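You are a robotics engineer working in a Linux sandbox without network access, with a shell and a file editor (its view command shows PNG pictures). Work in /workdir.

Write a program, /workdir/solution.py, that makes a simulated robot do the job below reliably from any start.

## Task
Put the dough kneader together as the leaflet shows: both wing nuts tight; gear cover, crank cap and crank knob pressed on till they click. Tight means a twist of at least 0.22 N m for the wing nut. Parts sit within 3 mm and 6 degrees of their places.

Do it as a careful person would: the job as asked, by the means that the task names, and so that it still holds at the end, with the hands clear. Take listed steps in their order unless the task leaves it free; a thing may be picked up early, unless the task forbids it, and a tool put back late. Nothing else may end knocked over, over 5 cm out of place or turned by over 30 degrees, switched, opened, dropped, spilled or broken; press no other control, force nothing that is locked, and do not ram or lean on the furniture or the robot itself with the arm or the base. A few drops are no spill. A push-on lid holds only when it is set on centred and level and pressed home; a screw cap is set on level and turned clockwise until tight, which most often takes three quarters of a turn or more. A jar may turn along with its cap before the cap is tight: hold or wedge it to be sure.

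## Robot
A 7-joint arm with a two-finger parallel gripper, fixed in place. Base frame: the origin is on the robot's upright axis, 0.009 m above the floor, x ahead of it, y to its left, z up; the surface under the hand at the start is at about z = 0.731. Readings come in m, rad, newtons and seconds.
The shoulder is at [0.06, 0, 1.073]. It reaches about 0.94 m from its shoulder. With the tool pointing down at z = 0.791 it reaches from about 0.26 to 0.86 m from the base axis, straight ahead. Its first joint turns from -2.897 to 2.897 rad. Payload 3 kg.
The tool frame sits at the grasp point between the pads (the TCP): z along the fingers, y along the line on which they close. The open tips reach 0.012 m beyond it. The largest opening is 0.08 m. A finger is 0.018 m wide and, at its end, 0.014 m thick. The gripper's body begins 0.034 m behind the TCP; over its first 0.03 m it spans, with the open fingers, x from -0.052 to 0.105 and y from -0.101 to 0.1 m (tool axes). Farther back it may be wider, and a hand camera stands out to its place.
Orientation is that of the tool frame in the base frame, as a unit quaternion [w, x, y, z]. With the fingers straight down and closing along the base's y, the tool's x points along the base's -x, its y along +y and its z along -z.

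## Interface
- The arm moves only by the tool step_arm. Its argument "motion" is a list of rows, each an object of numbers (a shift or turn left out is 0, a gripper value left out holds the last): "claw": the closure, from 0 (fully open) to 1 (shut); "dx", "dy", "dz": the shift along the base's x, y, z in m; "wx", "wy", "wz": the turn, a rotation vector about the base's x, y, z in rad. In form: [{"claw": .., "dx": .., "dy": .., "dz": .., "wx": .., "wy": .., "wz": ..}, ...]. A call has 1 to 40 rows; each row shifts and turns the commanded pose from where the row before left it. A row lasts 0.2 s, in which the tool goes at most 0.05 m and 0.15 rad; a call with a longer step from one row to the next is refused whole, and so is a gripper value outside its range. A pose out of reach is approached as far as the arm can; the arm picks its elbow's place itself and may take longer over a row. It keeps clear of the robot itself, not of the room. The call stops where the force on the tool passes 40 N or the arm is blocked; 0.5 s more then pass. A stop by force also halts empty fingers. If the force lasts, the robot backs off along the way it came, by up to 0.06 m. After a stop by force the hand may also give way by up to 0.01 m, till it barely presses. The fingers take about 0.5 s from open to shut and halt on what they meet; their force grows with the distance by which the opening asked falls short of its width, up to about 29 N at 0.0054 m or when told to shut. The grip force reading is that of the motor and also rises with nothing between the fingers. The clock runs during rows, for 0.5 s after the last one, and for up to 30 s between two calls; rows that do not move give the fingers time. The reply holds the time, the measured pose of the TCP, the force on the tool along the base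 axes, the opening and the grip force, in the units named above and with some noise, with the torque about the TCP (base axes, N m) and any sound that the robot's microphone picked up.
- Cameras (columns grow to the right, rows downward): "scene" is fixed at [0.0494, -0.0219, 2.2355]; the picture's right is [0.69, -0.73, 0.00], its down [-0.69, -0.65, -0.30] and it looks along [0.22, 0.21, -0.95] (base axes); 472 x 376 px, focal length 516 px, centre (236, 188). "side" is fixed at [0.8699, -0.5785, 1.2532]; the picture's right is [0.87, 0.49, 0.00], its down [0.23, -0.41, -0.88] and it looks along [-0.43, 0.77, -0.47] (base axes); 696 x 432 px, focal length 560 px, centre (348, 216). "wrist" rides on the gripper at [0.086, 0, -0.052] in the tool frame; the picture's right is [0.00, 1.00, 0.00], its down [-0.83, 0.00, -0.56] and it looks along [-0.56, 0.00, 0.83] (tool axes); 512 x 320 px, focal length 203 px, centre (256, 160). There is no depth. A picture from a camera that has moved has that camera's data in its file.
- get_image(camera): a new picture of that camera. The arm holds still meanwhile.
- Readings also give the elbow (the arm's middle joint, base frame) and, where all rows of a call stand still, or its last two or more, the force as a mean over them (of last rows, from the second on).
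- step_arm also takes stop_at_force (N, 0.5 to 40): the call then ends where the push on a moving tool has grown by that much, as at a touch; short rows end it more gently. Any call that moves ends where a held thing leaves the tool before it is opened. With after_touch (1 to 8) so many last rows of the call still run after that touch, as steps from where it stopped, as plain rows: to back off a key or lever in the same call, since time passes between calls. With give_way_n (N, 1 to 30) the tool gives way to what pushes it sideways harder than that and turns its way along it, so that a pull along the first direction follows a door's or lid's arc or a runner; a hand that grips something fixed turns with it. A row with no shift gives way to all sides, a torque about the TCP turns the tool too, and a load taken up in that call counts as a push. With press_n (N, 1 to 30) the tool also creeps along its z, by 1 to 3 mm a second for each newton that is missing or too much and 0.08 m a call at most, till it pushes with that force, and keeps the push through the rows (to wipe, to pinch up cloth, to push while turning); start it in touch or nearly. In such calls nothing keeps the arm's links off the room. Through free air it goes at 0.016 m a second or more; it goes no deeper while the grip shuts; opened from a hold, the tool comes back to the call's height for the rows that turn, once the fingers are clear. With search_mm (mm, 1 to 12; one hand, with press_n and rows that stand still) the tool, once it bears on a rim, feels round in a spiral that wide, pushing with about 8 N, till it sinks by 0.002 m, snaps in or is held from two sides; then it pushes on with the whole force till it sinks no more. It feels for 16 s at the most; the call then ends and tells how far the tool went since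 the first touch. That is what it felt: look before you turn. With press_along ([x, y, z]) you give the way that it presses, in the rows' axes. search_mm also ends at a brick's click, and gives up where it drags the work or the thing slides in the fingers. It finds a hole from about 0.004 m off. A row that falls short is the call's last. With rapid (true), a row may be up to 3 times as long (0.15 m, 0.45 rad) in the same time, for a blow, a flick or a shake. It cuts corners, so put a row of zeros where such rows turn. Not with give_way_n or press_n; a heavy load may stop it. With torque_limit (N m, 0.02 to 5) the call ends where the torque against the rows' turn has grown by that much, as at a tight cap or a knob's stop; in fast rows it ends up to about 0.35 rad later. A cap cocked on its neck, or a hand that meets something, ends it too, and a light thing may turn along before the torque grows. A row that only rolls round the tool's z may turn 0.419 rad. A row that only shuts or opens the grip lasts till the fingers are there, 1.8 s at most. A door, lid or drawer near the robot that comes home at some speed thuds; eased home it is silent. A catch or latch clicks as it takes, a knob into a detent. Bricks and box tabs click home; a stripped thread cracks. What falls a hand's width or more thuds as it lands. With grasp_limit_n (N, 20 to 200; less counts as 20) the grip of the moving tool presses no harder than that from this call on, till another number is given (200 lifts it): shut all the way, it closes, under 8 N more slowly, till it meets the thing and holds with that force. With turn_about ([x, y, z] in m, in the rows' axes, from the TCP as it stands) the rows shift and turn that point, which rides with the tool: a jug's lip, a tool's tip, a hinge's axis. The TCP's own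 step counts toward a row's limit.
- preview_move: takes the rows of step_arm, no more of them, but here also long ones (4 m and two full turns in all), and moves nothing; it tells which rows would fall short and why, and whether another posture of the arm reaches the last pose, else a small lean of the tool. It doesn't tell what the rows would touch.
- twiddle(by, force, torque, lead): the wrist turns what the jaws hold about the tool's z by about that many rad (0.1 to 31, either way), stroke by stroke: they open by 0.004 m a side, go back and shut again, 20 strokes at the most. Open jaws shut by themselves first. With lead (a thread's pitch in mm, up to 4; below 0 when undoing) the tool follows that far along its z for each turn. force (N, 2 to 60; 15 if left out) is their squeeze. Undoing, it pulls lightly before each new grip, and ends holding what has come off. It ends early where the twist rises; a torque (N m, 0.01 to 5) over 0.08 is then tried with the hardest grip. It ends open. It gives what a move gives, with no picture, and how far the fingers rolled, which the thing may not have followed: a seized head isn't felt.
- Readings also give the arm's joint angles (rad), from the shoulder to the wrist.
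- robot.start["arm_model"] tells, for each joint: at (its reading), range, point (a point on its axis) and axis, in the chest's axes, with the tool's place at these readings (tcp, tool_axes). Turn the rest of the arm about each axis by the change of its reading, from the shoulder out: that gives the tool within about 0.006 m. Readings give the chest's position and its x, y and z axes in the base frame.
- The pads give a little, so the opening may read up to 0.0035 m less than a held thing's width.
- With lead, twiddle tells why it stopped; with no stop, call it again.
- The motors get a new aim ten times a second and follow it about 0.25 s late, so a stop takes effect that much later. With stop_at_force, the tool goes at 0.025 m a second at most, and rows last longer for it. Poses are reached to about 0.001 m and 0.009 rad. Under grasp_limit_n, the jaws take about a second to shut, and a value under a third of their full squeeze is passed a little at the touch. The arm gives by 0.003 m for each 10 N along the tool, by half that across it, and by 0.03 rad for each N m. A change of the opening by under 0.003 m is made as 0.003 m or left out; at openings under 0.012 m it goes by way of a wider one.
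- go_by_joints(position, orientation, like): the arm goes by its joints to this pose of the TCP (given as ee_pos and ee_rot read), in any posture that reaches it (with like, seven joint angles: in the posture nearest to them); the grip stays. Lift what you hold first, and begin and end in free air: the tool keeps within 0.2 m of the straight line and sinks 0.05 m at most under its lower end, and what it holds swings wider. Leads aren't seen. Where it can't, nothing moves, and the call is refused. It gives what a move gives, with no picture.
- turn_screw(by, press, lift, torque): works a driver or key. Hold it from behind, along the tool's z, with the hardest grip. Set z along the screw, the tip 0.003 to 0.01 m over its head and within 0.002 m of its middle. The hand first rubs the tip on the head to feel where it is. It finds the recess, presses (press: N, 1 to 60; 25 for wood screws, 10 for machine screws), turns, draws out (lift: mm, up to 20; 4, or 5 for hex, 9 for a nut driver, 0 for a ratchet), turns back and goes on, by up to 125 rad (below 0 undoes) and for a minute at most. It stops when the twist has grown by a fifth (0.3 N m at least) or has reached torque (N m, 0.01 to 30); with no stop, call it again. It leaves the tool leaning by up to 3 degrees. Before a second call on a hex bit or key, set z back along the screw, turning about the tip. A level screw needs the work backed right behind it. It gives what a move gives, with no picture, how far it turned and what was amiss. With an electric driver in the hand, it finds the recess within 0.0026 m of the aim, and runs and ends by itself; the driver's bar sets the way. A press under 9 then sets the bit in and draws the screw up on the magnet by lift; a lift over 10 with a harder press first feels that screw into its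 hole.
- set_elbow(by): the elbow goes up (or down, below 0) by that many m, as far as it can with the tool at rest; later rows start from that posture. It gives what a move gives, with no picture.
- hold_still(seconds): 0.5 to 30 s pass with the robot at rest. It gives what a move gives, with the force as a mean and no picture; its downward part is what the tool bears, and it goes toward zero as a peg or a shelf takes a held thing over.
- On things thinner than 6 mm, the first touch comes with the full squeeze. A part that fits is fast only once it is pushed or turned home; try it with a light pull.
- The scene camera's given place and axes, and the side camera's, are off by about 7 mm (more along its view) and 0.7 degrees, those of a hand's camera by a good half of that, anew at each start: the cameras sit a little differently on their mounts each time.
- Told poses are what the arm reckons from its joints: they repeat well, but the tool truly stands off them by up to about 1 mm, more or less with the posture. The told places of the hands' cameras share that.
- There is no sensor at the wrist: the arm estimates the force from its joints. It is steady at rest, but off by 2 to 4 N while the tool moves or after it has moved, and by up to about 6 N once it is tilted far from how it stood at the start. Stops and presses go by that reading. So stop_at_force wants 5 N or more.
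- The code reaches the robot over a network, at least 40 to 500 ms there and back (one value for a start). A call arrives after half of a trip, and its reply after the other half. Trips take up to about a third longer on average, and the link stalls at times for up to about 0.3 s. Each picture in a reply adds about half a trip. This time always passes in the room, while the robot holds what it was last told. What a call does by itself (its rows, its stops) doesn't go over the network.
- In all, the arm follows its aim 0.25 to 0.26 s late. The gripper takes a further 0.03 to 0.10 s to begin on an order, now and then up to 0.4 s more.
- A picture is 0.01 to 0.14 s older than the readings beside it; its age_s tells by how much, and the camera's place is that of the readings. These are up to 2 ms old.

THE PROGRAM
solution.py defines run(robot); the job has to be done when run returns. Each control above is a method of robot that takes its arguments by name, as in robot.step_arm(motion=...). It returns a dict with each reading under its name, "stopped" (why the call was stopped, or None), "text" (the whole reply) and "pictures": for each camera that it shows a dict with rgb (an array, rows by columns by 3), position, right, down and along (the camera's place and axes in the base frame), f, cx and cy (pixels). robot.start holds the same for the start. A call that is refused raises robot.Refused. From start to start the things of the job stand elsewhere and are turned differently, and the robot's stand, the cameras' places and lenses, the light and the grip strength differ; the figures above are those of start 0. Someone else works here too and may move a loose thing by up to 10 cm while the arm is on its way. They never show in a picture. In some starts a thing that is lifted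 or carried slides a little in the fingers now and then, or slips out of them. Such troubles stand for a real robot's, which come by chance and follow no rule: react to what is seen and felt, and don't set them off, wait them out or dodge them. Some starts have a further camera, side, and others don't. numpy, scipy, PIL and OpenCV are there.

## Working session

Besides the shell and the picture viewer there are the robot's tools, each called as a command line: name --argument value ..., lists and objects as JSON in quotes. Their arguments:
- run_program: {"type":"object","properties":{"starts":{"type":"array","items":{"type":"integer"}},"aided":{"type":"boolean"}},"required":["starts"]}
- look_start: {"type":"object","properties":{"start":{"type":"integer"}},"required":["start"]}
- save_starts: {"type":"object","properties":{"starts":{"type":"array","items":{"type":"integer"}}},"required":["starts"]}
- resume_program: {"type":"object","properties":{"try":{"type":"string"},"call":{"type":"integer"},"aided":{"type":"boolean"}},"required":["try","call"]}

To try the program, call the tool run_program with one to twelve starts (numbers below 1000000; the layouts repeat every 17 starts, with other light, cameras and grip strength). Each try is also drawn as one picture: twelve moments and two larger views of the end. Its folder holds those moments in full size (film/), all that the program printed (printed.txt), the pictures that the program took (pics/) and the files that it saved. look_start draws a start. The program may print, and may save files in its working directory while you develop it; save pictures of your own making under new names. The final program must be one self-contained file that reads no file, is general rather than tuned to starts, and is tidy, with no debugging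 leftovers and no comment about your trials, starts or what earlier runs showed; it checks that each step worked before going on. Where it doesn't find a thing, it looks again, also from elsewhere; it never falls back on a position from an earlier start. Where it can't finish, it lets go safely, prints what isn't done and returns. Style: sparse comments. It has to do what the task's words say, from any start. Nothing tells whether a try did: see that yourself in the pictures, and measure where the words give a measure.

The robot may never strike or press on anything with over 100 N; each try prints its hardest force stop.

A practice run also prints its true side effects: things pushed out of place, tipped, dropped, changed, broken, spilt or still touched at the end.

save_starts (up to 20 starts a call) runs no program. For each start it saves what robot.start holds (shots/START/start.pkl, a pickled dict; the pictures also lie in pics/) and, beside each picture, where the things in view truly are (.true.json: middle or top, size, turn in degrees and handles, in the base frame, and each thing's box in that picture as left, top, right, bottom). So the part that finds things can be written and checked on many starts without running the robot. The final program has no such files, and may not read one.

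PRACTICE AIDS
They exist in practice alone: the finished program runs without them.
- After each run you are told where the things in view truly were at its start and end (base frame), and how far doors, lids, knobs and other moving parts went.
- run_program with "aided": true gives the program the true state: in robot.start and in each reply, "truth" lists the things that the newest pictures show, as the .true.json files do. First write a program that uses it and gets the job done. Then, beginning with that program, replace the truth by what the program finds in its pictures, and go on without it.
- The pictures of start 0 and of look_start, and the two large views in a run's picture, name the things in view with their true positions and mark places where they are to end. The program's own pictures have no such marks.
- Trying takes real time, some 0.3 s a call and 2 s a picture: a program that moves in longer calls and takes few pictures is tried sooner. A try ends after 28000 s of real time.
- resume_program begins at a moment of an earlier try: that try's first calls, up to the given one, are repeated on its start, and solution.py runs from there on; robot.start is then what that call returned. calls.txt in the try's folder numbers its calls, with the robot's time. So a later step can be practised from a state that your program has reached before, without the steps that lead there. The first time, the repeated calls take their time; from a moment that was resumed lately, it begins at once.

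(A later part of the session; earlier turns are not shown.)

run_program --starts '[155,161,162,163,164,165,166,167,168,169,170,171]'

```text
start 155: the program ran to its end; ended at 2136 s after 1007 calls; force stops 0; side effects: none; picture: runs/063_start155/film.png
truly, at the start (base frame, m): kneader base middle [0.403, 0.407, 0.817], turned -40.0 degrees; kneader bowl middle [0.128, 0.721, 0.799], turned 144.0 degrees; drive shaft middle [0.241, 0.529, 0.819], turned -39.0 degrees; dough blade middle [-0.003, 0.589, 0.779], turned 158.0 degrees; pillar sleeve middle [0.323, 0.63, 0.806], turned -39.0 degrees; pillar sleeve middle [0.282, 0.579, 0.806], turned -39.0 degrees; kneader bridge middle [0.705, 0.157, 0.78], turned 51.0 degrees; post washer middle [0.48, 0.173, 0.762], turned -39.0 degrees; post washer middle [0.522, 0.138, 0.762], turned -39.0 degrees; brass bush middle [0.645, 0.193, 0.762], turned -39.0 degrees; large gear middle [0.726, 0.301, 0.763], turned -39.0 degrees; steel pinion middle [0.804, 0.372, 0.774], turned -171.0 degrees; kneader crank middle [0.417, 0.206, 0.759], turned 46.0 degrees; breaker rod middle [0.121, 0.485, 0.794], turned -39.0 degrees; water dripper middle [0.099, 0.421, 0.768], turned 68.0 degrees; wing nut middle [0.24, 0.375, 0.755], turned -35.0 degrees
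truly, at the end (base frame, m): kneader base middle [0.403, 0.406, 0.817], turned -40.0 degrees; kneader bowl middle [0.404, 0.407, 0.811], turned 89.0 degrees; drive shaft middle [0.404, 0.407, 0.841], turned -99.0 degrees; dough blade middle [0.41, 0.415, 0.805], turned 81.0 degrees; pillar sleeve middle [0.494, 0.328, 0.818], turned -42.0 degrees; pillar sleeve middle [0.312, 0.484, 0.818], turned -17.0 degrees; kneader bridge middle [0.404, 0.406, 0.885], turned -40.0 degrees; post washer middle [0.495, 0.329, 0.879], turned 25.0 degrees; brass bush middle [0.404, 0.406, 0.879], turned -49.0 degrees; large gear middle [0.404, 0.407, 0.896], turned -40.0 degrees; steel pinion middle [0.429, 0.384, 0.907], turned -40.0 degrees; kneader crank middle [0.453, 0.364, 0.927], turned -40.0 degrees; breaker rod middle [0.362, 0.443, 0.854], turned -14.0 degrees; water dripper middle [0.462, 0.358, 0.885], turned -172.0 degrees; wing nut middle [0.312, 0.484, 0.889], turned -33.0 degrees; wing nut middle [0.494, 0.328, 0.889], turned -29.0 degrees
The kneader is put together.

start 161: the program ran to its end; ended at 1830 s after 978 calls; force stops 0; side effects: none; picture: runs/063_start161/film.png
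truly, at the start (base frame, m): kneader base middle [0.377, 0.405, 0.804], turned -39.0 degrees; kneader bowl middle [0.157, 0.677, 0.786], turned -41.0 degrees; drive shaft middle [0.214, 0.529, 0.806], turned -41.0 degrees; dough blade middle [0.022, 0.529, 0.766], turned -129.0 degrees; pillar sleeve middle [0.299, 0.628, 0.793], turned -41.0 degrees; pillar sleeve middle [0.256, 0.578, 0.793], turned -41.0 degrees; kneader bridge middle [0.668, 0.145, 0.767], turned 49.0 degrees; post washer middle [0.443, 0.167, 0.75], turned -41.0 degrees; post washer middle [0.485, 0.131, 0.75], turned -41.0 degrees; brass bush middle [0.609, 0.183, 0.749], turned -41.0 degrees; large gear middle [0.781, 0.447, 0.742], turned 16.0 degrees; steel pinion middle [0.378, 0.147, 0.761], turned 147.0 degrees; kneader crank middle [0.58, 0.287, 0.754], turned -41.0 degrees; breaker rod middle [0.093, 0.488, 0.781], turned -41.0 degrees; water dripper middle [0.347, 0.236, 0.755], turned 165.0 degrees; wing nut middle [0.523, 0.108, 0.75], turned 104.0 degrees
truly, at the end (base frame, m): kneader base middle [0.377, 0.405, 0.804], turned -40.0 degrees; kneader bowl middle [0.377, 0.406, 0.798], turned -73.0 degrees; drive shaft middle [0.377, 0.406, 0.828], turned -99.0 degrees; dough blade middle [0.366, 0.407, 0.792], turned -160.0 degrees; pillar sleeve middle [0.47, 0.329, 0.805], turned -33.0 degrees; pillar sleeve middle [0.284, 0.481, 0.805], turned -21.0 degrees; kneader bridge middle [0.376, 0.405, 0.872], turned -40.0 degrees; brass bush middle [0.376, 0.406, 0.866], turned -92.0 degrees; large gear middle [0.377, 0.406, 0.883], turned 140.0 degrees; steel pinion middle [0.402, 0.383, 0.895], turned 141.0 degrees; kneader crank middle [0.426, 0.363, 0.914], turned -39.0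 degrees; breaker rod middle [0.333, 0.441, 0.841], turned -20.0 degrees; water dripper middle [0.435, 0.357, 0.872], turned -121.0 degrees; wing nut middle [0.469, 0.328, 0.877], turned 148.0 degrees; wing nut middle [0.284, 0.481, 0.877], turned 148.0 degrees; gear cover middle [0.385, 0.398, 0.882], turned -40.0 degrees
Setback: the fingers missed the part.
The kneader is put together.

start 162: the program ran to its end; ended at 2189 s after 1122 calls; force stops 0; side effects: none; picture: runs/063_start162/film.png
truly, at the start (base frame, m): kneader base middle [0.411, 0.492, 0.806], turned -45.0 degrees; kneader bowl middle [0.209, 0.778, 0.788], turned -45.0 degrees; drive shaft middle [0.256, 0.626, 0.808], turned -45.0 degrees; dough blade middle [0.173, 0.499, 0.767], turned 26.0 degrees; pillar sleeve middle [0.347, 0.718, 0.795], turned -45.0 degrees; pillar sleeve middle [0.301, 0.672, 0.795], turned -45.0 degrees; kneader bridge middle [0.681, 0.21, 0.769], turned 45.0 degrees; post washer middle [0.458, 0.248, 0.752], turned -45.0 degrees; post washer middle [0.497, 0.209, 0.752], turned -45.0 degrees; brass bush middle [0.624, 0.252, 0.751], turned -45.0 degrees; large gear middle [0.81, 0.451, 0.744], turned 124.0 degrees; steel pinion middle [0.511, 0.154, 0.771], turned -171.0 degrees; kneader crank middle [0.689, 0.08, 0.748], turned 85.0 degrees; breaker rod middle [0.132, 0.594, 0.783], turned -45.0 degrees; water dripper middle [0.009, 0.724, 0.757], turned 40.0 degrees; wing nut middle [0.275, 0.455, 0.744], turned -61.0 degrees
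truly, at the end (base frame, m): kneader base middle [0.411, 0.491, 0.806], turned -45.0 degrees; kneader bowl middle [0.411, 0.493, 0.8], turned -55.0 degrees; drive shaft middle [0.411, 0.492, 0.83], turned -45.0 degrees; dough blade middle [0.418, 0.5, 0.794], turned 75.0 degrees; pillar sleeve middle [0.326, 0.576, 0.807], turned -33.0 degrees; pillar sleeve middle [0.496, 0.407, 0.807], turned -24.0 degrees; kneader bridge middle [0.411, 0.491, 0.874], turned -45.0 degrees; post washer middle [0.326, 0.576, 0.869], turned 43.0 degrees; post washer middle [0.496, 0.407, 0.869], turned -137.0 degrees; brass bush middle [0.411, 0.491, 0.868], turned -45.0 degrees; large gear middle [0.411, 0.492, 0.885], turned 135.0 degrees; steel pinion middle [0.435, 0.467, 0.897], turned -44.0 degrees; kneader crank middle [0.457, 0.446, 0.916], turned -44.0 degrees; breaker rod middle [0.372, 0.531, 0.843], turned -38.0 degrees; water dripper middle [0.465, 0.438, 0.874], turned 51.0 degrees; wing nut middle [0.326, 0.576, 0.878], turned -39.0 degrees
Setback: the part slipped out of the fingers.
Setback: the part slipped out of the fingers.
Setback: the part slipped out of the fingers.
Setback: the part slipped out of the fingers.
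The kneader is put together.

start 163: the program ran to its end; ended at 1932 s after 1012 calls; force stops 0; side effects: none; picture: runs/063_start163/film.png
truly, at the start (base frame, m): kneader base middle [0.441, 0.371, 0.802], turned -42.0 degrees; kneader bowl middle [0.214, 0.65, 0.784], turned -42.0 degrees; drive shaft middle [0.269, 0.501, 0.803], turned -42.0 degrees; dough blade middle [0.051, 0.574, 0.763], turned -30.0 degrees; pillar sleeve middle [0.355, 0.598, 0.791], turned -42.0 degrees; pillar sleeve middle [0.312, 0.549, 0.791], turned -42.0 degrees; kneader bridge middle [0.716, 0.109, 0.765], turned 48.0 degrees; post washer middle [0.492, 0.135, 0.747], turned -42.0 degrees; post washer middle [0.533, 0.098, 0.747], turned -42.0 degrees; brass bush middle [0.657, 0.148, 0.746], turned -42.0 degrees; large gear middle [0.81, 0.36, 0.739], turned -19.0 degrees; steel pinion middle [0.732, 0.218, 0.767], turned -57.0 degrees; kneader crank middle [0.561, 0.163, 0.752], turned -52.0 degrees; breaker rod middle [0.147, 0.462, 0.779], turned -42.0 degrees; water dripper middle [0.233, 0.359, 0.752], turned 111.0 degrees; wing nut middle [0.309, 0.302, 0.739], turned -31.0 degrees
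truly, at the end (base frame, m): kneader base middle [0.441, 0.371, 0.802], turned -43.0 degrees; kneader bowl middle [0.442, 0.372, 0.796], turned -84.0 degrees; drive shaft middle [0.441, 0.373, 0.825], turned -107.0 degrees; dough blade middle [0.444, 0.363, 0.789], turned -45.0 degrees; pillar sleeve middle [0.353, 0.453, 0.803], turned -39.0 degrees; pillar sleeve middle [0.53, 0.29, 0.803], turned -16.0 degrees; kneader bridge middle [0.441, 0.372, 0.87], turned -43.0 degrees; brass bush middle [0.441, 0.373, 0.864], turned -51.0 degrees; large gear middle [0.441, 0.373, 0.881], turned 135.0 degrees; steel pinion middle [0.466, 0.349, 0.892], turned -42.0 degrees; kneader crank middle [0.489, 0.328, 0.911], turned -42.0 degrees; breaker rod middle [0.4, 0.409, 0.839], turned -17.0 degrees; water dripper middle [0.498, 0.321, 0.869], turned 161.0 degrees; wing nut middle [0.529, 0.29, 0.874], turned -30.0 degrees; wing nut middle [0.353, 0.452, 0.874], turned 166.0 degrees; gear cover middle [0.449, 0.365, 0.879], turned -43.0 degrees
The kneader is put together.

start 164: the program ran to its end; ended at 2082 s after 981 calls; force stops 0; side effects: none; picture: runs/063_start164/film.png
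truly, at the start (base frame, m): kneader base middle [0.374, -0.299, 0.816], turned -129.0 degrees; kneader bowl middle [0.7, -0.047, 0.798], turned -25.0 degrees; drive shaft middle [0.51, -0.15, 0.818], turned -131.0 degrees; dough blade middle [0.582, 0.119, 0.775], turned 13.0 degrees; pillar sleeve middle [0.608, -0.235, 0.805], turned -131.0 degrees; pillar sleeve middle [0.559, -0.192, 0.805], turned -131.0 degrees; kneader bridge middle [0.124, -0.602, 0.779], turned -41.0 degrees; post washer middle [0.147, -0.377, 0.762], turned -131.0 degrees; post washer middle [0.111, -0.419, 0.762], turned -131.0 degrees; brass bush middle [0.162, -0.543, 0.761], turned -131.0 degrees; large gear middle [0.249, -0.608, 0.762], turned -150.0 degrees; steel pinion middle [0.058, -0.441, 0.781], turned -71.0 degrees; kneader crank middle [0.23, -0.235, 0.758], turned 93.0 degrees; breaker rod middle [0.469, -0.028, 0.793], turned -131.0 degrees; water dripper middle [0.279, -0.177, 0.767], turned -130.0 degrees; wing nut middle [0.469, -0.71, 0.754], turned 150.0 degrees
truly, at the end (base frame, m): kneader base middle [0.374, -0.299, 0.816], turned -129.0 degrees; kneader bowl middle [0.375, -0.298, 0.81], turned -35.0 degrees; drive shaft middle [0.374, -0.299, 0.84], turned 171.0 degrees; dough blade middle [0.382, -0.305, 0.804], turned -10.0 degrees; pillar sleeve middle [0.299, -0.392, 0.817], turned -124.0 degrees; pillar sleeve middle [0.449, -0.206, 0.817], turned -97.0 degrees; kneader bridge middle [0.374, -0.299, 0.884], turned -129.0 degrees; post washer middle [0.448, -0.205, 0.879], turned -45.0 degrees; post washer middle [0.299, -0.393, 0.879], turned -48.0 degrees; brass bush middle [0.374, -0.299, 0.878], turned -56.0 degrees; large gear middle [0.374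, -0.299, 0.895], turned -129.0 degrees; steel pinion middle [0.353, -0.325, 0.907], turned 52.0 degrees; kneader crank middle [0.333, -0.35, 0.926], turned -128.0 degrees; breaker rod middle [0.409, -0.256, 0.853], turned -110.0 degrees; water dripper middle [0.327, -0.358, 0.884], turned 146.0 degrees; wing nut middle [0.299, -0.393, 0.889], turned -112.0 degrees
The kneader is put together.

start 165: the program ran to its end; ended at 1823 s after 961 calls; force stops 0; side effects: none; picture: runs/063_start165/film.png
truly, at the start (base frame, m): kneader base middle [0.42, 0.449, 0.81], turned -40.0 degrees; kneader bowl middle [0.155, 0.764, 0.792], turned 22.0 degrees; drive shaft middle [0.252, 0.568, 0.811], turned -40.0 degrees; dough blade middle [0.009, 0.575, 0.77], turned -25.0 degrees; pillar sleeve middle [0.335, 0.668, 0.799], turned -40.0 degrees; pillar sleeve middle [0.294, 0.618, 0.799], turned -40.0 degrees; kneader bridge middle [0.714, 0.192, 0.773], turned 50.0 degrees; post washer middle [0.488, 0.21, 0.755], turned -40.0 degrees; post washer middle [0.531, 0.175, 0.755], turned -40.0 degrees; brass bush middle [0.653, 0.229, 0.754], turned -40.0 degrees; large gear middle [0.842, 0.164, 0.747], turned 44.0 degrees; steel pinion middle [0.648, 0.318, 0.775], turned -180.0 degrees; kneader crank middle [0.419, 0.261, 0.752], turned -68.0 degrees; breaker rod middle [0.132, 0.525, 0.787], turned -40.0 degrees; water dripper middle [0.185, 0.472, 0.768], turned 64.0 degrees; wing nut middle [0.27, 0.381, 0.747], turned -169.0 degrees
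truly, at the end (base frame, m): kneader base middle [0.42, 0.448, 0.81], turned -40.0 degrees; kneader bowl middle [0.421, 0.449, 0.804], turned -9.0 degrees; drive shaft middle [0.42, 0.449, 0.833], turned -99.0 degrees; dough blade middle [0.424, 0.44, 0.797], turned -40.0 degrees; pillar sleeve middle [0.512, 0.371, 0.811], turned -27.0 degrees; pillar sleeve middle [0.327, 0.525, 0.811], turned -7.0 degrees; kneader bridge middle [0.42, 0.448, 0.878], turned -40.0 degrees; post washer middle [0.327, 0.525, 0.872], turned 51.0 degrees; post washer middle [0.512, 0.371, 0.872], turned -138.0 degrees; brass bush middle [0.421, 0.449, 0.871], turned -110.0 degrees; large gear middle [0.42, 0.449, 0.888], turned 140.0 degrees; steel pinion middle [0.446, 0.427, 0.9], turned -39.0 degrees; kneader crank middle [0.47, 0.407, 0.919], turned -39.0 degrees; breaker rod middle [0.377, 0.484, 0.847], turned -20.0 degrees; water dripper middle [0.479, 0.401, 0.877], turned 21.0 degrees; wing nut middle [0.327, 0.525, 0.882], turned -26.0 degrees
The kneader is put together.

start 166: the program ran to its end; ended at 681 s after 266 calls; force stops 0; side effects: none; picture: runs/063_start166/film.png
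truly, at the start (base frame, m): kneader base middle [0.418, 0.505, 0.821], turned -34.0 degrees; kneader bowl middle [0.116, 0.786, 0.803], turned 43.0 degrees; drive shaft middle [0.239, 0.606, 0.823], turned -34.0 degrees; dough blade middle [0.192, 0.46, 0.778], turned -10.0 degrees; pillar sleeve middle [0.311, 0.714, 0.81], turned -34.0 degrees; pillar sleeve middle [0.275, 0.66, 0.81], turned -34.0 degrees; kneader bridge middle [0.738, 0.281, 0.784], turned 56.0 degrees; post washer middle [0.512, 0.275, 0.767], turned -34.0 degrees; post washer middle [0.557, 0.245, 0.767], turned -34.0 degrees; brass bush middle [0.674, 0.312, 0.766], turned -34.0 degrees; large gear middle [0.729, 0.402, 0.767], turned -116.0 degrees; steel pinion middle [0.769, 0.536, 0.778], turned 71.0 degrees; kneader crank middle [0.635, 0.249, 0.771], turned -124.0 degrees; breaker rod middle [0.124, 0.55, 0.798], turned -34.0 degrees; water dripper middle [0.424, 0.338, 0.772], turned 71.0 degrees; wing nut middle [0.286, 0.436, 0.759], turned 84.0 degrees
truly, at the end (base frame, m): kneader base middle [0.418, 0.505, 0.821], turned -34.0 degrees; kneader bowl middle [0.116, 0.786, 0.803], turned 43.0 degrees; drive shaft middle [0.239, 0.606, 0.823], turned -34.0 degrees; dough blade middle [0.192, 0.46, 0.778], turned -10.0 degrees; pillar sleeve middle [0.311, 0.714, 0.81], turned -34.0 degrees; pillar sleeve middle [0.275, 0.66, 0.81], turned -34.0 degrees; kneader bridge middle [0.737, 0.281, 0.784], turned 56.0 degrees; post washer middle [0.511, 0.275, 0.767], turned -34.0 degrees; post washer middle [0.557, 0.245, 0.767], turned -34.0 degrees; brass bush middle [0.674, 0.311, 0.766], turned -34.0 degrees; large gear middle [0.65, 0.435, 0.767], turned -115.0 degrees;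 steel pinion middle [0.769, 0.536, 0.778], turned 71.0 degrees; kneader crank middle [0.634, 0.249, 0.771], turned -124.0 degrees; breaker rod middle [0.124, 0.55, 0.798], turned -34.0 degrees; water dripper middle [0.424, 0.338, 0.772], turned 71.0 degrees; wing nut middle [0.804, 0.167, 0.759], turned -89.0 degrees
Setback: the part slipped out of the fingers.
Stopped: the nut is nowhere to be seen.
Not fitted: bowl, shaft, blade, sleeve, sleeve, bridge, washer, washer, nut, nut, bush, gear, pinion, cover, dripper, rod, crank, knob, cap

start 167: the program ran to its end; ended at 2321 s after 1069 calls; force stops 0; side effects: none; picture: runs/063_start167/film.png
truly, at the start (base frame, m): kneader base middle [0.242, 0.408, 0.818], turned -30.0 degrees; kneader bowl middle [-0.01, 0.661, 0.8], turned -32.0 degrees; drive shaft middle [0.07, 0.524, 0.82], turned -32.0 degrees; dough blade middle [-0.183, 0.519, 0.779], turned -140.0 degrees; pillar sleeve middle [0.138, 0.634, 0.807], turned -32.0 degrees; pillar sleeve middle [0.104, 0.579, 0.807], turned -32.0 degrees; kneader bridge middle [0.578, 0.214, 0.781], turned 58.0 degrees; post washer middle [0.352, 0.201, 0.763], turned -32.0 degrees; post washer middle [0.399, 0.172, 0.763], turned -32.0 degrees; brass bush middle [0.513, 0.243, 0.762], turned -32.0 degrees; large gear middle [0.662, 0.187, 0.755], turned 59.0 degrees; steel pinion middle [0.458, 0.158, 0.783], turned -122.0 degrees; kneader crank middle [0.469, 0.341, 0.768], turned -32.0 degrees; breaker rod middle [-0.043, 0.465, 0.795], turned -32.0 degrees; water dripper middle [0.102, 0.306, 0.769], turned -74.0 degrees; wing nut middle [0.228, 0.265, 0.756], turned 139.0 degrees
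truly, at the end (base frame, m): kneader base middle [0.242, 0.407, 0.818], turned -30.0 degrees; kneader bowl middle [0.242, 0.409, 0.812], turned -69.0 degrees; drive shaft middle [0.241, 0.408, 0.842], turned -30.0 degrees; dough blade middle [0.231, 0.408, 0.805], turned -151.0 degrees; pillar sleeve middle [0.346, 0.347, 0.819], turned -38.0 degrees; pillar sleeve middle [0.138, 0.467, 0.819], turned -24.0 degrees; kneader bridge middle [0.242, 0.408, 0.886], turned -30.0 degrees; brass bush middle [0.242, 0.409, 0.879], turned 38.0 degrees; large gear middle [0.242, 0.408, 0.896], turned 150.0 degrees; steel pinion middle [0.27, 0.391, 0.908], turned -29.0 degrees; kneader crank middle [0.298, 0.375, 0.927], turned -29.0 degrees; breaker rod middle [0.193, 0.437, 0.855], turned -31.0 degrees; water dripper middle [0.307, 0.371, 0.886], turned 17.0 degrees; wing nut middle [0.138, 0.467, 0.89], turned 157.0 degrees; wing nut middle [0.346, 0.348, 0.89], turned -15.0 degrees; gear cover middle [0.251, 0.403, 0.895], turned -30.0 degrees
Setback: the part slipped out of the fingers.
Setback: the part slipped out of the fingers.
Setback: the part slipped out of the fingers.
The kneader is put together.

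start 168: the program ran to its end; ended at 1830 s after 1010 calls; force stops 0; side effects: none; picture: runs/063_start168/film.png
truly, at the start (base frame, m): kneader base middle [0.486, -0.056, 0.821], turned -93.0 degrees; kneader bowl middle [0.582, 0.389, 0.802], turned 120.0 degrees; drive shaft middle [0.482, 0.149, 0.823], turned -93.0 degrees; dough blade middle [0.391, 0.31, 0.783], turned -93.0 degrees; pillar sleeve middle [0.612, 0.142, 0.81], turned -93.0 degrees; pillar sleeve middle [0.547, 0.146, 0.81], turned -93.0 degrees; kneader bridge middle [0.454, -0.445, 0.784], turned -3.0 degrees; post washer middle [0.334, -0.253, 0.766], turned -93.0 degrees; post washer middle [0.331, -0.308, 0.766], turned -93.0 degrees; brass bush middle [0.448, -0.375, 0.766], turned -93.0 degrees; large gear middle [0.697, -0.375, 0.759], turned 111.0 degrees; steel pinion middle [0.512, -0.252, 0.786], turned 83.0 degrees; kneader crank middle [0.345, 0.0, 0.763], turned 26.0 degrees; breaker rod middle [0.376, 0.22, 0.798], turned -93.0 degrees; water dripper middle [0.315, 0.116, 0.772], turned 106.0 degrees; wing nut middle [0.319, -0.073, 0.759], turned 158.0 degrees
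truly, at the end (base frame, m): kneader base middle [0.485, -0.056, 0.821], turned -93.0 degrees; kneader bowl middle [0.485, -0.055, 0.815], turned 161.0 degrees; drive shaft middle [0.485, -0.055, 0.845], turned -153.0 degrees; dough blade middle [0.479, -0.064, 0.809], turned -95.0 degrees; pillar sleeve middle [0.492, 0.064, 0.822], turned -78.0 degrees; pillar sleeve middle [0.478, -0.176, 0.822], turned -78.0 degrees; kneader bridge middle [0.485, -0.055, 0.889], turned -93.0 degrees; post washer middle [0.492, 0.064, 0.883], turned -157.0 degrees; post washer middle [0.478, -0.176, 0.883], turned -179.0 degrees; brass bush middle [0.485, -0.055, 0.883], turned -40.0 degrees; large gear middle [0.485, -0.055, 0.9], turned 87.0 degrees; steel pinion middle [0.484, -0.089, 0.911], turned 87.0 degrees; kneader crank middle [0.482, -0.12, 0.931], turned -92.0 degrees; breaker rod middle [0.489, 0.0, 0.858], turned -77.0 degrees; water dripper middle [0.482, -0.131, 0.889], turned -31.0 degrees; wing nut middle [0.479, -0.176, 0.893], turned -83.0 degrees
Setback: the part slipped out of the fingers.
The kneader is put together.

start 169: the program ran to its end; ended at 1949 s after 976 calls; force stops 0; side effects: none; picture: runs/063_start169/film.png
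truly, at the start (base frame, m): kneader base middle [0.359, -0.315, 0.821], turned -120.0 degrees; kneader bowl middle [0.598, 0.007, 0.803], turned 45.0 degrees; drive shaft middle [0.466, -0.135, 0.823], turned -121.0 degrees; dough blade middle [0.45, 0.138, 0.78], turned 109.0 degrees; pillar sleeve middle [0.577, -0.202, 0.81], turned -121.0 degrees; pillar sleeve middle [0.521, -0.168, 0.81], turned -121.0 degrees; kneader bridge middle [0.162, -0.647, 0.784], turned -31.0 degrees; post washer middle [0.147, -0.421, 0.767], turned -121.0 degrees; post washer middle [0.118, -0.468, 0.767], turned -121.0 degrees; brass bush middle [0.19, -0.582, 0.766], turned -121.0 degrees; large gear middle [0.414, -0.688, 0.759], turned 59.0 degrees; steel pinion middle [0.105, -0.76, 0.778], turned 164.0 degrees; kneader crank middle [0.288, -0.536, 0.771], turned -121.0 degrees; breaker rod middle [0.405, -0.022, 0.798], turned -121.0 degrees; water dripper middle [0.194, -0.233, 0.772], turned -146.0 degrees; wing nut middle [0.227, -0.298, 0.759], turned -139.0 degrees
truly, at the end (base frame, m): kneader base middle [0.358, -0.314, 0.821], turned -119.0 degrees; kneader bowl middle [0.359, -0.314, 0.815], turned 62.0 degrees; drive shaft middle [0.359, -0.314, 0.845], turned 179.0 degrees; dough blade middle [0.368, -0.319, 0.809], turned 1.0 degrees; pillar sleeve middle [0.299, -0.419, 0.822], turned 159.0 degrees; pillar sleeve middle [0.417, -0.21, 0.822], turned -92.0 degrees; kneader bridge middle [0.357, -0.315, 0.889], turned -119.0 degrees; post washer middle [0.416, -0.209, 0.883], turned -34.0 degrees; post washer middle [0.299, -0.419, 0.883], turned -32.0 degrees; brass bush middle [0.359, -0.315, 0.883], turned -48.0 degrees; large gear middle [0.359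, -0.314, 0.9], turned 60.0 degrees; steel pinion middle [0.341, -0.344, 0.911], turned 60.0 degrees; kneader crank middle [0.326, -0.372, 0.931], turned -119.0 degrees; breaker rod middle [0.385, -0.266, 0.858], turned -92.0 degrees; water dripper middle [0.32, -0.381, 0.889], turned 123.0 degrees; wing nut middle [0.417, -0.21, 0.893], turned 83.0 degrees
The kneader is put together.

start 170: the program ran to its end; ended at 2145 s after 1113 calls; force stops 0; side effects: none; picture: runs/063_start170/film.png
truly, at the start (base frame, m): kneader base middle [0.422, 0.288, 0.809], turned -45.0 degrees; kneader bowl middle [0.219, 0.653, 0.791], turned 132.0 degrees; drive shaft middle [0.285, 0.436, 0.811], turned -49.0 degrees; dough blade middle [0.028, 0.505, 0.77], turned 132.0 degrees; pillar sleeve middle [0.384, 0.521, 0.798], turned -49.0 degrees; pillar sleeve middle [0.335, 0.479, 0.798], turned -49.0 degrees; kneader bridge middle [0.677, -0.012, 0.772], turned 41.0 degrees; post washer middle [0.458, 0.044, 0.754], turned -49.0 degrees; post washer middle [0.494, 0.002, 0.754], turned -49.0 degrees; brass bush middle [0.624, 0.035, 0.753], turned -49.0 degrees; large gear middle [0.84, 0.206, 0.746], turned -123.0 degrees; steel pinion middle [0.587, 0.143, 0.774], turned -78.0 degrees; kneader crank middle [0.355, 0.117, 0.751], turned 136.0 degrees; breaker rod middle [0.16, 0.414, 0.786], turned -49.0 degrees; water dripper middle [0.105, 0.458, 0.768], turned 4.0 degrees; wing nut middle [0.498, -0.075, 0.749], turned 22.0 degrees
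truly, at the end (base frame, m): kneader base middle [0.421, 0.288, 0.809], turned -45.0 degrees; kneader bowl middle [0.422, 0.288, 0.803], turned 99.0 degrees; drive shaft middle [0.422, 0.288, 0.833], turned -106.0 degrees; dough blade middle [0.43, 0.295, 0.796], turned 72.0 degrees; pillar sleeve middle [0.506, 0.203, 0.81], turned -37.0 degrees; pillar sleeve middle [0.337, 0.373, 0.81], turned -15.0 degrees; kneader bridge middle [0.422, 0.288, 0.877], turned -45.0 degrees; post washer middle [0.337, 0.373, 0.871], turned 37.0 degrees; post washer middle [0.505, 0.203, 0.871], turned 39.0 degrees; brass bush middle [0.422, 0.288, 0.87], turned 37.0 degrees; large gear middle [0.422, 0.288, 0.887], turned -46.0 degrees; steel pinion middle [0.445, 0.264, 0.899], turned -45.0 degrees; kneader crank middle [0.467, 0.241, 0.918], turned -44.0 degrees; breaker rod middle [0.382, 0.328, 0.846], turned -28.0 degrees; water dripper middle [0.476, 0.234, 0.877], turned 34.0 degrees; wing nut middle [0.337, 0.373, 0.881], turned 147.0 degrees
Setback: the fingers missed the part.
The kneader is put together.

start 171: the program ran to its end; ended at 1884 s after 987 calls; force stops 0; side effects: none; picture: runs/063_start171/film.png
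truly, at the start (base frame, m): kneader base middle [0.467, 0.201, 0.804], turned -58.0 degrees; kneader bowl middle [0.338, 0.583, 0.786], turned -82.0 degrees; drive shaft middle [0.357, 0.37, 0.805], turned -60.0 degrees; dough blade middle [0.14, 0.511, 0.763], turned 70.0 degrees; pillar sleeve middle [0.469, 0.435, 0.793], turned -60.0 degrees; pillar sleeve middle [0.413, 0.403, 0.793], turned -60.0 degrees; kneader bridge middle [0.661, -0.142, 0.767], turned 30.0 degrees; post washer middle [0.456, -0.047, 0.749], turned -60.0 degrees; post washer middle [0.483, -0.095, 0.749], turned -60.0 degrees; brass bush middle [0.617, -0.086, 0.748], turned -60.0 degrees; large gear middle [0.834, 0.057, 0.741], turned 147.0 degrees; steel pinion middle [0.655, -0.005, 0.769], turned 17.0 degrees; kneader crank middle [0.401, -0.002, 0.746], turned 66.0 degrees; breaker rod middle [0.229, 0.37, 0.781], turned -60.0 degrees; water dripper middle [0.297, 0.206, 0.754], turned -156.0 degrees; wing nut middle [0.368, 0.079, 0.741], turned 139.0 degrees
truly, at the end (base frame, m): kneader base middle [0.466, 0.2, 0.804], turned -57.0 degrees; kneader bowl middle [0.467, 0.201, 0.798], turned -119.0 degrees; drive shaft middle [0.467, 0.2, 0.827], turned -118.0 degrees; dough blade middle [0.476, 0.206, 0.791], turned 61.0 degrees; pillar sleeve middle [0.53, 0.099, 0.805], turned -38.0 degrees; pillar sleeve middle [0.402, 0.301, 0.805], turned -33.0 degrees; kneader bridge middle [0.466, 0.199, 0.872], turned -57.0 degrees; post washer middle [0.401, 0.301, 0.866], turned 18.0 degrees; post washer middle [0.531, 0.099, 0.866], turned -145.0 degrees; brass bush middle [0.466, 0.2, 0.865], turned -29.0 degrees; large gear middle [0.467, 0.2, 0.882], turned 118.0 degrees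; steel pinion middle [0.484, 0.171, 0.894], turned 123.0 degrees; kneader crank middle [0.5, 0.145, 0.913], turned -57.0 degrees; breaker rod middle [0.435, 0.247, 0.841], turned -41.0 degrees; water dripper middle [0.507, 0.136, 0.871], turned -58.0 degrees; wing nut middle [0.401, 0.301, 0.876], turned -46.0 degrees
The kneader is put together.
```

```bash
cd /workdir && cut -c1-220 runs/063_start166/log.txt | tail -70; cat tmp/seq.py; cat tmp/where.py; ls runs/063_start166
```

```text
  closeup base [-0.14  0.06  0.31] yaw 0.1 tilt [ 0. -0.] 1.03
== state survey call 47 pic 22 t 95.8 cpu 54 MB 264 03:40:09
None
  grasp cover 300.0 None False
  closeup cover [-0.06  0.08  0.58] yaw -0.1 tilt [-0.  0.] 1.05
  grasp cover 300.0 None False
  grasp cover 300.0 None False
  drag [374.21 180.75  54.93] yaw 75.0 tilt [36.9 -9.9] [-39.26  -7.65   0.  ] 9.5 roll 0.20 0.04330009161503054
  closeup cover [ 1.75 12.65  0.23] yaw 0.4 tilt [ 0.  -0.1] 0.41
  rescan cover [362.41 179.85   3.64] yaw -13.3 tilt [-7.7 -0. ] 1.03 [0.41 1.03 0.36 0.31 0.78 0.28 0.35]
  closeup cover [ 0.07  0.43 -0.36] yaw -0.1 tilt [-0.  0.] 1.06
  rescan cover [362.6  180.29   3.21] yaw -13.3 tilt [-7.6 -0.1] 1.06 [1.06 1.06 0.39 0.42 0.82 0.44 0.39]
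  grasp cover 300.0 None False
  grasp cover 300.0 None False
  drag [362.17 176.69  54.65] yaw 75.0 tilt [29.5 -7.9] [-39.26  -7.65   0.  ] 11.1 roll 0.19 0.045841873994262664
  closeup cover [-6.9  -3.84  1.13] yaw -0.2 tilt [-0.  0.] 1.04
  rescan cover [323.66 171.58   4.4 ] yaw -13.8 tilt [-8.8 -0.1] 1.04 [1.04 1.04 0.29 0.24 0.71 0.3  0.29]
  grasp cover 300.0 None False
  grasp cover 300.0 None False
  drag [334.3  173.71  56.68] yaw 90.0 tilt [30.6 -0. ] [-33.35 -22.09   0.  ] 6.1 roll 0.42 0.06852787018904147
  closeup cover [-6.49 -1.47  2.84] yaw 0.7 tilt [8.6 2.1] 1.04
  rescan cover [290.32 154.46   7.18] yaw -13.0 tilt [ 0.1 -0.2] 1.04 [1.04 1.04 0.3  0.26 0.58 0.26 0.31]
  grasp cover 6.1 [ 10.   0. -28.] yaw -180.0 tilt [ 0. -0.] cost 8.0 roll 1.74 lean 11 w 58 True
  grasp blade -2.7 [ -0.   0. -49.] yaw 15.0 tilt [ 0. -0.] cost 0.0 roll 0.36 lean 10 w 22 True
  grasp crank -1.7 [  0.    0.  -14.5] yaw -180.0 tilt [ 0. -0.] cost 0.0 roll 0.54 lean 0 w 22 True
  grasp gear -2.1 [ -0.    0.  -21.5] yaw -60.0 tilt [0. 0.] cost 0.0 roll 0.48 lean 0 w 22 True
  grasp knob 0.4 [ -3.2    0.   -26.78] yaw -107.9 tilt [0. 8.] cost 1.8 roll 1.31 lean 8 w 26 True
  grasp bush -2.3 [  0.  -0. -21.] yaw -75.3 tilt [ 0. -0.] cost 0.0 roll 0.64 lean 0 w 26 True
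  grasp cap 0.7 [ -0.81   0.   -14.23] yaw -107.8 tilt [0. 8.] cost 2.4 roll 1.48 lean 8 w 18 True
  grasp nut 16.8 [  0.  -0. -20.] yaw 71.1 tilt [0. 0.] cost 5.0 roll -0.87 lean 0 w 36 False
  closeup nut [ 0.2   0.23 -0.08] yaw -0.1 tilt [ 0. -0.] 1.10
  grasp nut 16.8 [ -0.   0. -20.] yaw 71.1 tilt [ 0. -0.] cost 5.0 roll -0.87 lean 0 w 36 False
  grasp nut 11.6 [  0.  -0. -20.] yaw -90.0 tilt [ 0. -0.] cost 1.0 roll 1.94 lean 0 w 36 False
  in place nut [-0.03  0.31 -0.03] yaw -0.0 tilt [0. 0.] 1.28
  closed 10.0 0.0351 [-1.2 -0.2 -0.6] [ 0.24 -0.33 -0.08] yaw -0.2 tilt [-0.   0.1]
   track [0.1  0.2  0.13] yaw -0.4 tilt [ 0.  -2.1] [0.68 0.68 0.68 0.26 0.68 0.68] 0.0351
  spot [508.07 -68.64  -0.31] yaw -56.5 tilt [0. 0.] 5.5 hand lean 2
  grasp nut -2.1 [ -0.   0. -14.] yaw -180.0 tilt [ 0. -0.] cost 0.0 roll 1.34 lean 0 w 16 True
  grasp nut 62.6 [19.16  0.    1.86] yaw -108.9 tilt [   0.  -124.1] cost 10.0 roll -1.15 lean 35 w 36 False
  closeup nut [ 0.04 -0.4   0.3 ] yaw -0.0 tilt [ 0.2 -0.7] 1.02
  rescan nut [157.65 -96.54   7.23] yaw -100.9 tilt [ 10.2 -89. ] 1.03 [1.02 0.48 0.84 0.84 1.02 1.03 0.62 1.03 0.52]
  grasp nut 66.0 [17.66  0.04  0.33] yaw -108.9 tilt [   0.  -124.3] cost 24.0 roll -1.16 lean 35 w 36 False
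  grasp nut 65.8 [18.14  0.04 -0.76] yaw -108.9 tilt [   0.  -119.3] cost 24.3 roll -1.16 lean 30 w 36 False
   tight [-4.46 -0.18  7.72] yaw 0.0 tilt [0. 0.]
  in place nut [-0.12  0.73 -0.09] yaw -0.3 tilt [0. 0.] 1.33
  closed 0.1 0.0339 [-4.   0.3  3.9] [ 1.25  1.26 -1.42] yaw 0.2 tilt [0.2 0.1]
   track [0.09 0.25 0.13] yaw -1.0 tilt [ 0.1 -2.3] [0.64 0.65 0.64 0.34 0.65 0.64] 0.0339
  spot [-523.62 -123.43    8.94] yaw 164.1 tilt [-92.8  -4.3] 11.2 hand lean 29
   SOUND 127 heard: thud
TROUBLE the part slipped out of the fingers heard: thud | stopped in row 22: the held thing left the tool; the commanded pose is now the measured one
  closeup nut [-0.36  5.21 -5.71] yaw 15.5 tilt [0. 0.] 0.09
  rescan nut [-129.3    -2.38  135.07] yaw -158.8 tilt [86.5 74.2] 0.14 [0.09 0.14 0.13 0.13 0.13 0.14 0.12 0.12 0.13]
  searched nut [('[ -7.74 320.08  16.03] yaw -87.8 tilt [-55.3 -85.5]', '0.64')]
  closeup nut [-7.57  0.2   0.6 ] yaw -7.4 tilt [21.6 26.9] 0.29
  rescan nut [ -2.49 326.27   7.07] yaw 156.4 tilt [-16.7  13. ] 0.48 [0.29 0.42 0.42 0.43 0.33 0.48 0.44 0.44 0.36]
  searched nut [('[  3.05 338.12  -2.66] yaw 166.4 tilt [23.2 -1.7]', '0.66'), ('[  2.89 330.06  10.4 ] yaw -157.6 tilt [-108.8  -19.4]', '0.63')]
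  closeup nut [2.31 3.64 4.23] yaw 34.1 tilt [  6.4 -12.9] 0.39
  rescan nut [  1.66 326.17   7.94] yaw -165.2 tilt [-85.9   2. ] 0.48 [0.39 0.41 0.44 0.43 0.42 0.48 0.46 0.43 0.37]
  closeup nut [ 2.93 -4.65 -5.65] yaw -2.3 tilt [1.4 6. ] 0.45
  rescan nut [  3.24 326.81  12.66] yaw 179.3 tilt [-107.7   24.8] 0.48 [0.45 0.42 0.44 0.44 0.48 0.46 0.47 0.43 0.39]
  searched nut [('[ 73.02 337.36   5.69] yaw -139.2 tilt [-95.9 -82.9]', '0.66')]
  closeup nut [ 4.2  -0.8  -9.18] yaw 1.7 tilt [ 0.  -2.3] 0.32
  rescan nut [ 83.59 352.17   8.68] yaw 53.3 tilt [ -45.8 -100.6] 0.51 [0.32 0.48 0.43 0.43 0.51 0.43 0.35 0.48 0.44]
  searched nut [('[ 70.22 330.72   8.54] yaw -148.9 tilt [-102.7  -70.1]', '0.66')]
  closeup nut [ 2.56  0.27 -3.82] yaw -3.3 tilt [-0.1  4.9] 0.42
  rescan nut [ 85.84 336.8   15.75] yaw 47.0 tilt [-40.  -95.9] 0.51 [0.42 0.51 0.49 0.49 0.45 0.41 0.3  0.5  0.46]
TROUBLE the nut is nowhere to be seen 
FAILED
 the nut is nowhere to be seen

import sys;sys.path.insert(0,'/workdir/dev')
from dv import *
run=sys.argv[1];fs=pics(run);ks=eval(sys.argv[2]);T=[]
for k in ks:
    im=cv2.imread(fs[k]);cv2.putText(im,str(k),(3,18),0,0.6,(0,255,255),2);T.append(im)
T+=[T[0]*0]*(-len(T)%3)
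cv2.imwrite('/workdir/tmp/'+(sys.argv[3] if len(sys.argv)>3 else 'w')+'.png',np.vstack([np.hstack(T[i:i+3]) for i in range(0,len(T),3)]))
import sys;sys.path.insert(0,'dev')
from dv import *
run=sys.argv[1];fs=pics(run)[1:];calls=[l.split() for l in open(f'runs/{run}/calls.txt') if 'get_image' in l]
last=None
for k,(f,c) in enumerate(zip(fs,calls)):
    v=json.load(open(f[:-4]+'.json'));axes=np.c_[v["right"], v["down"], v["along"]]
    H=pose(v["position"], Rotation.from_matrix(axes).as_rotvec())@inv(MOUNT)
    if int(sys.argv[2])<=k<=int(sys.argv[3]) and (last is None or norm((H-last)[:2,3])>0.02): print(f'p{k+1} c{c[0]} t{float(c[1]):.0f}',H[:3,3].round(2),end='; ')
    last=H
calls.txt
film
film.png
log.txt
pics
printed.txt
solution.py
state_survey.pkl
texts.txt
```

View /workdir/runs/063_start166/film.png

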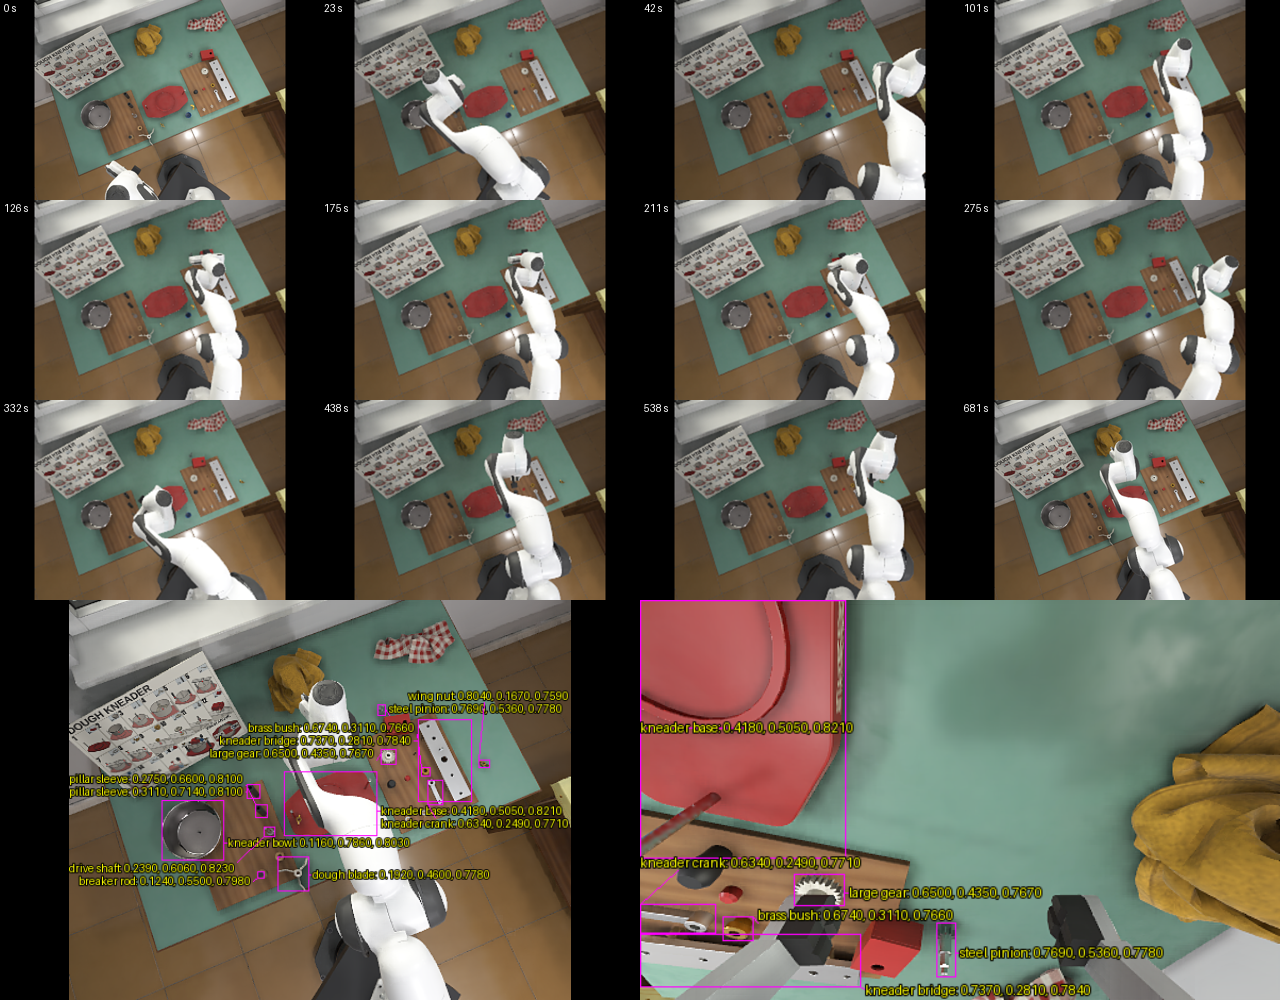

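```bash
cd /workdir && grep -A3 "^# 12[3-9] " runs/063_start166/texts.txt | grep -v ee_rot; head -24 runs/063_start166/log.txt | cut -c1-150; python3 tmp/where.py 063_start166 40 80; ls runs/063_start166/film
```

```text
# 123 step_arm {'motion': 6, 'press_n': 5, 'press_along': [0, 0, -1]} 
 t: 322.3
ee_pos: [0.483, 0.3447, 0.7656]
--
# 124 step_arm {'motion': 1} 
 t: 323.5
ee_pos: [0.484, 0.3455, 0.7656]
--
# 125 step_arm {'motion': 9} 
 t: 326.1
ee_pos: [0.4832, 0.3448, 0.8191]
--
# 126 get_image {'camera': 'wrist'} 
 taken
# 127 step_arm {'motion': 40, 'rapid': False} 
 t: 332.0
ee_pos: [0.3118, 0.5674, 0.9391]
--
# 128 step_arm {'motion': 5} 
 t: 333.7
ee_pos: [0.312, 0.5669, 0.9791]
--
# 129 step_arm {'motion': 16, 'rapid': True} 
 t: 338.1
ee_pos: [0.3186, 0.5714, 0.9431]
base [414.69 505.12 759.19] yaw 146.2 tilt [ 0. -0.] 0.7826294504862883
bridge [389.81 -10.09  20.54] yaw 90.1 tilt [ 0. -0.] 1.00
bowl [-406.69   66.3     8.44] yaw 16.8 tilt [0. 0.] 0.95
cover [363.3  181.46   3.23] yaw -13.3 tilt [-7.2 -0.1] 0.99
sleeve [-205.35   49.86    7.3 ] yaw 53.1 tilt [ 0. -0.] 1.08
sleeve [-205.51  115.04    7.57] yaw 22.4 tilt [0. 0.] 1.05
dripper [  97.1  -136.29    0.5 ] yaw 21.6 tilt [ 0. -0.] 1.04
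blade [-178.04 -159.7     5.37] yaw 143.7 tilt [4.5 9.1] 1.06
crank [321.97 -63.21   9.17] yaw -90.4 tilt [ 0. -0.] 1.01
gear [315.53  86.14   8.13] yaw 32.0 tilt [ 0. -0.] 0.98
knob [199.87 -19.98   9.49] yaw 36.9 tilt [ 0. -0.] 1.04
bush [319.68 -20.09   8.43] yaw 21.7 tilt [ 0. -0.] 1.04
cap [259.88 -20.15   9.43] yaw 41.6 tilt [0. 0.] 1.02
nut [ -71.4  -130.69   -0.1 ] yaw 117.3 tilt [ 0. -0.] 1.05
nut [157.91 -96.32   7.87] yaw -100.4 tilt [ 11.4 -88.4] 0.98
rod [-270.13 -125.37    8.19] yaw 33.5 tilt [0. 0.] 0.89
shaft [-205.33  -15.27    7.83] yaw 62.5 tilt [0. 0.] 1.04
pinion [274.68 219.17   0.72] yaw 35.2 tilt [ 0. -0.] 0.95
washer [ 205.08 -140.13   16.22] yaw 37.8 tilt [0. 0.] 1.01
washer [ 260.12 -140.21   16.34] yaw 40.1 tilt [ 0. -0.] 1.06
  closeup base [-0.14  0.06  0.31] yaw 0.1 tilt [ 0. -0.] 1.03
== state survey call 47 pic 22 t 95.8 cpu 54 MB 264 03:40:09
None
  grasp cover 300.0 None False
p43 c113 t290 [0.49 0.34 0.89]; p48 c130 t338 [0.32 0.57 0.94]; p51 c138 t360 [0.33 0.62 0.98]; p52 c140 t362 [0.23 0.62 0.97]; p53 c142 t364 [0.28 0.5  0.97]; p54 c145 t368 [0.4  0.55 0.97]; p55 c147 t393 [0.5  0.66 0.83]; p58 c154 t410 [0.44 0.57 0.99]; p59 c156 t413 [0.28 0.65 1.  ]; p60 c158 t415 [0.11 0.7  1.01]; p61 c160 t417 [-0.04  0.67  0.99]; p62 c162 t420 [0.07 0.56 0.97]; p63 c164 t422 [0.22 0.46 0.97]; p64 c166 t425 [0.37 0.36 0.97]; p65 c169 t428 [0.52 0.26 0.97]; p66 c172 t432 [0.7  0.15 0.97]; p67 c174 t434 [0.72 0.22 1.01]; p68 c176 t436 [0.65 0.33 0.98]; p69 c178 t439 [0.55 0.45 0.98]; p70 c180 t441 [0.58 0.48 1.03]; p71 c182 t443 [0.67 0.36 1.03]; p72 c184 t479 [0.51 0.65 0.83]; p78 c197 t513 [0.44 0.55 0.98]; p79 c199 t516 [0.28 0.65 0.99]; p80 c201 t518 [0.09 0.69 1.  ]; p81 c203 t520 [-0.06  0.66  0.98]; 00_0s.png
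01_23s.png
02_42s.png
03_101s.png
04_126s.png
05_175s.png
06_211s.png
07_275s.png
08_332s.png
09_438s.png
10_538s.png
11_681s.png
```

```bash
cd /workdir && python3 tmp/seq.py 063_start166 "[43,46,47,48,49,50,51,52,53,54,62,63]"
```

```text
(no output)
```

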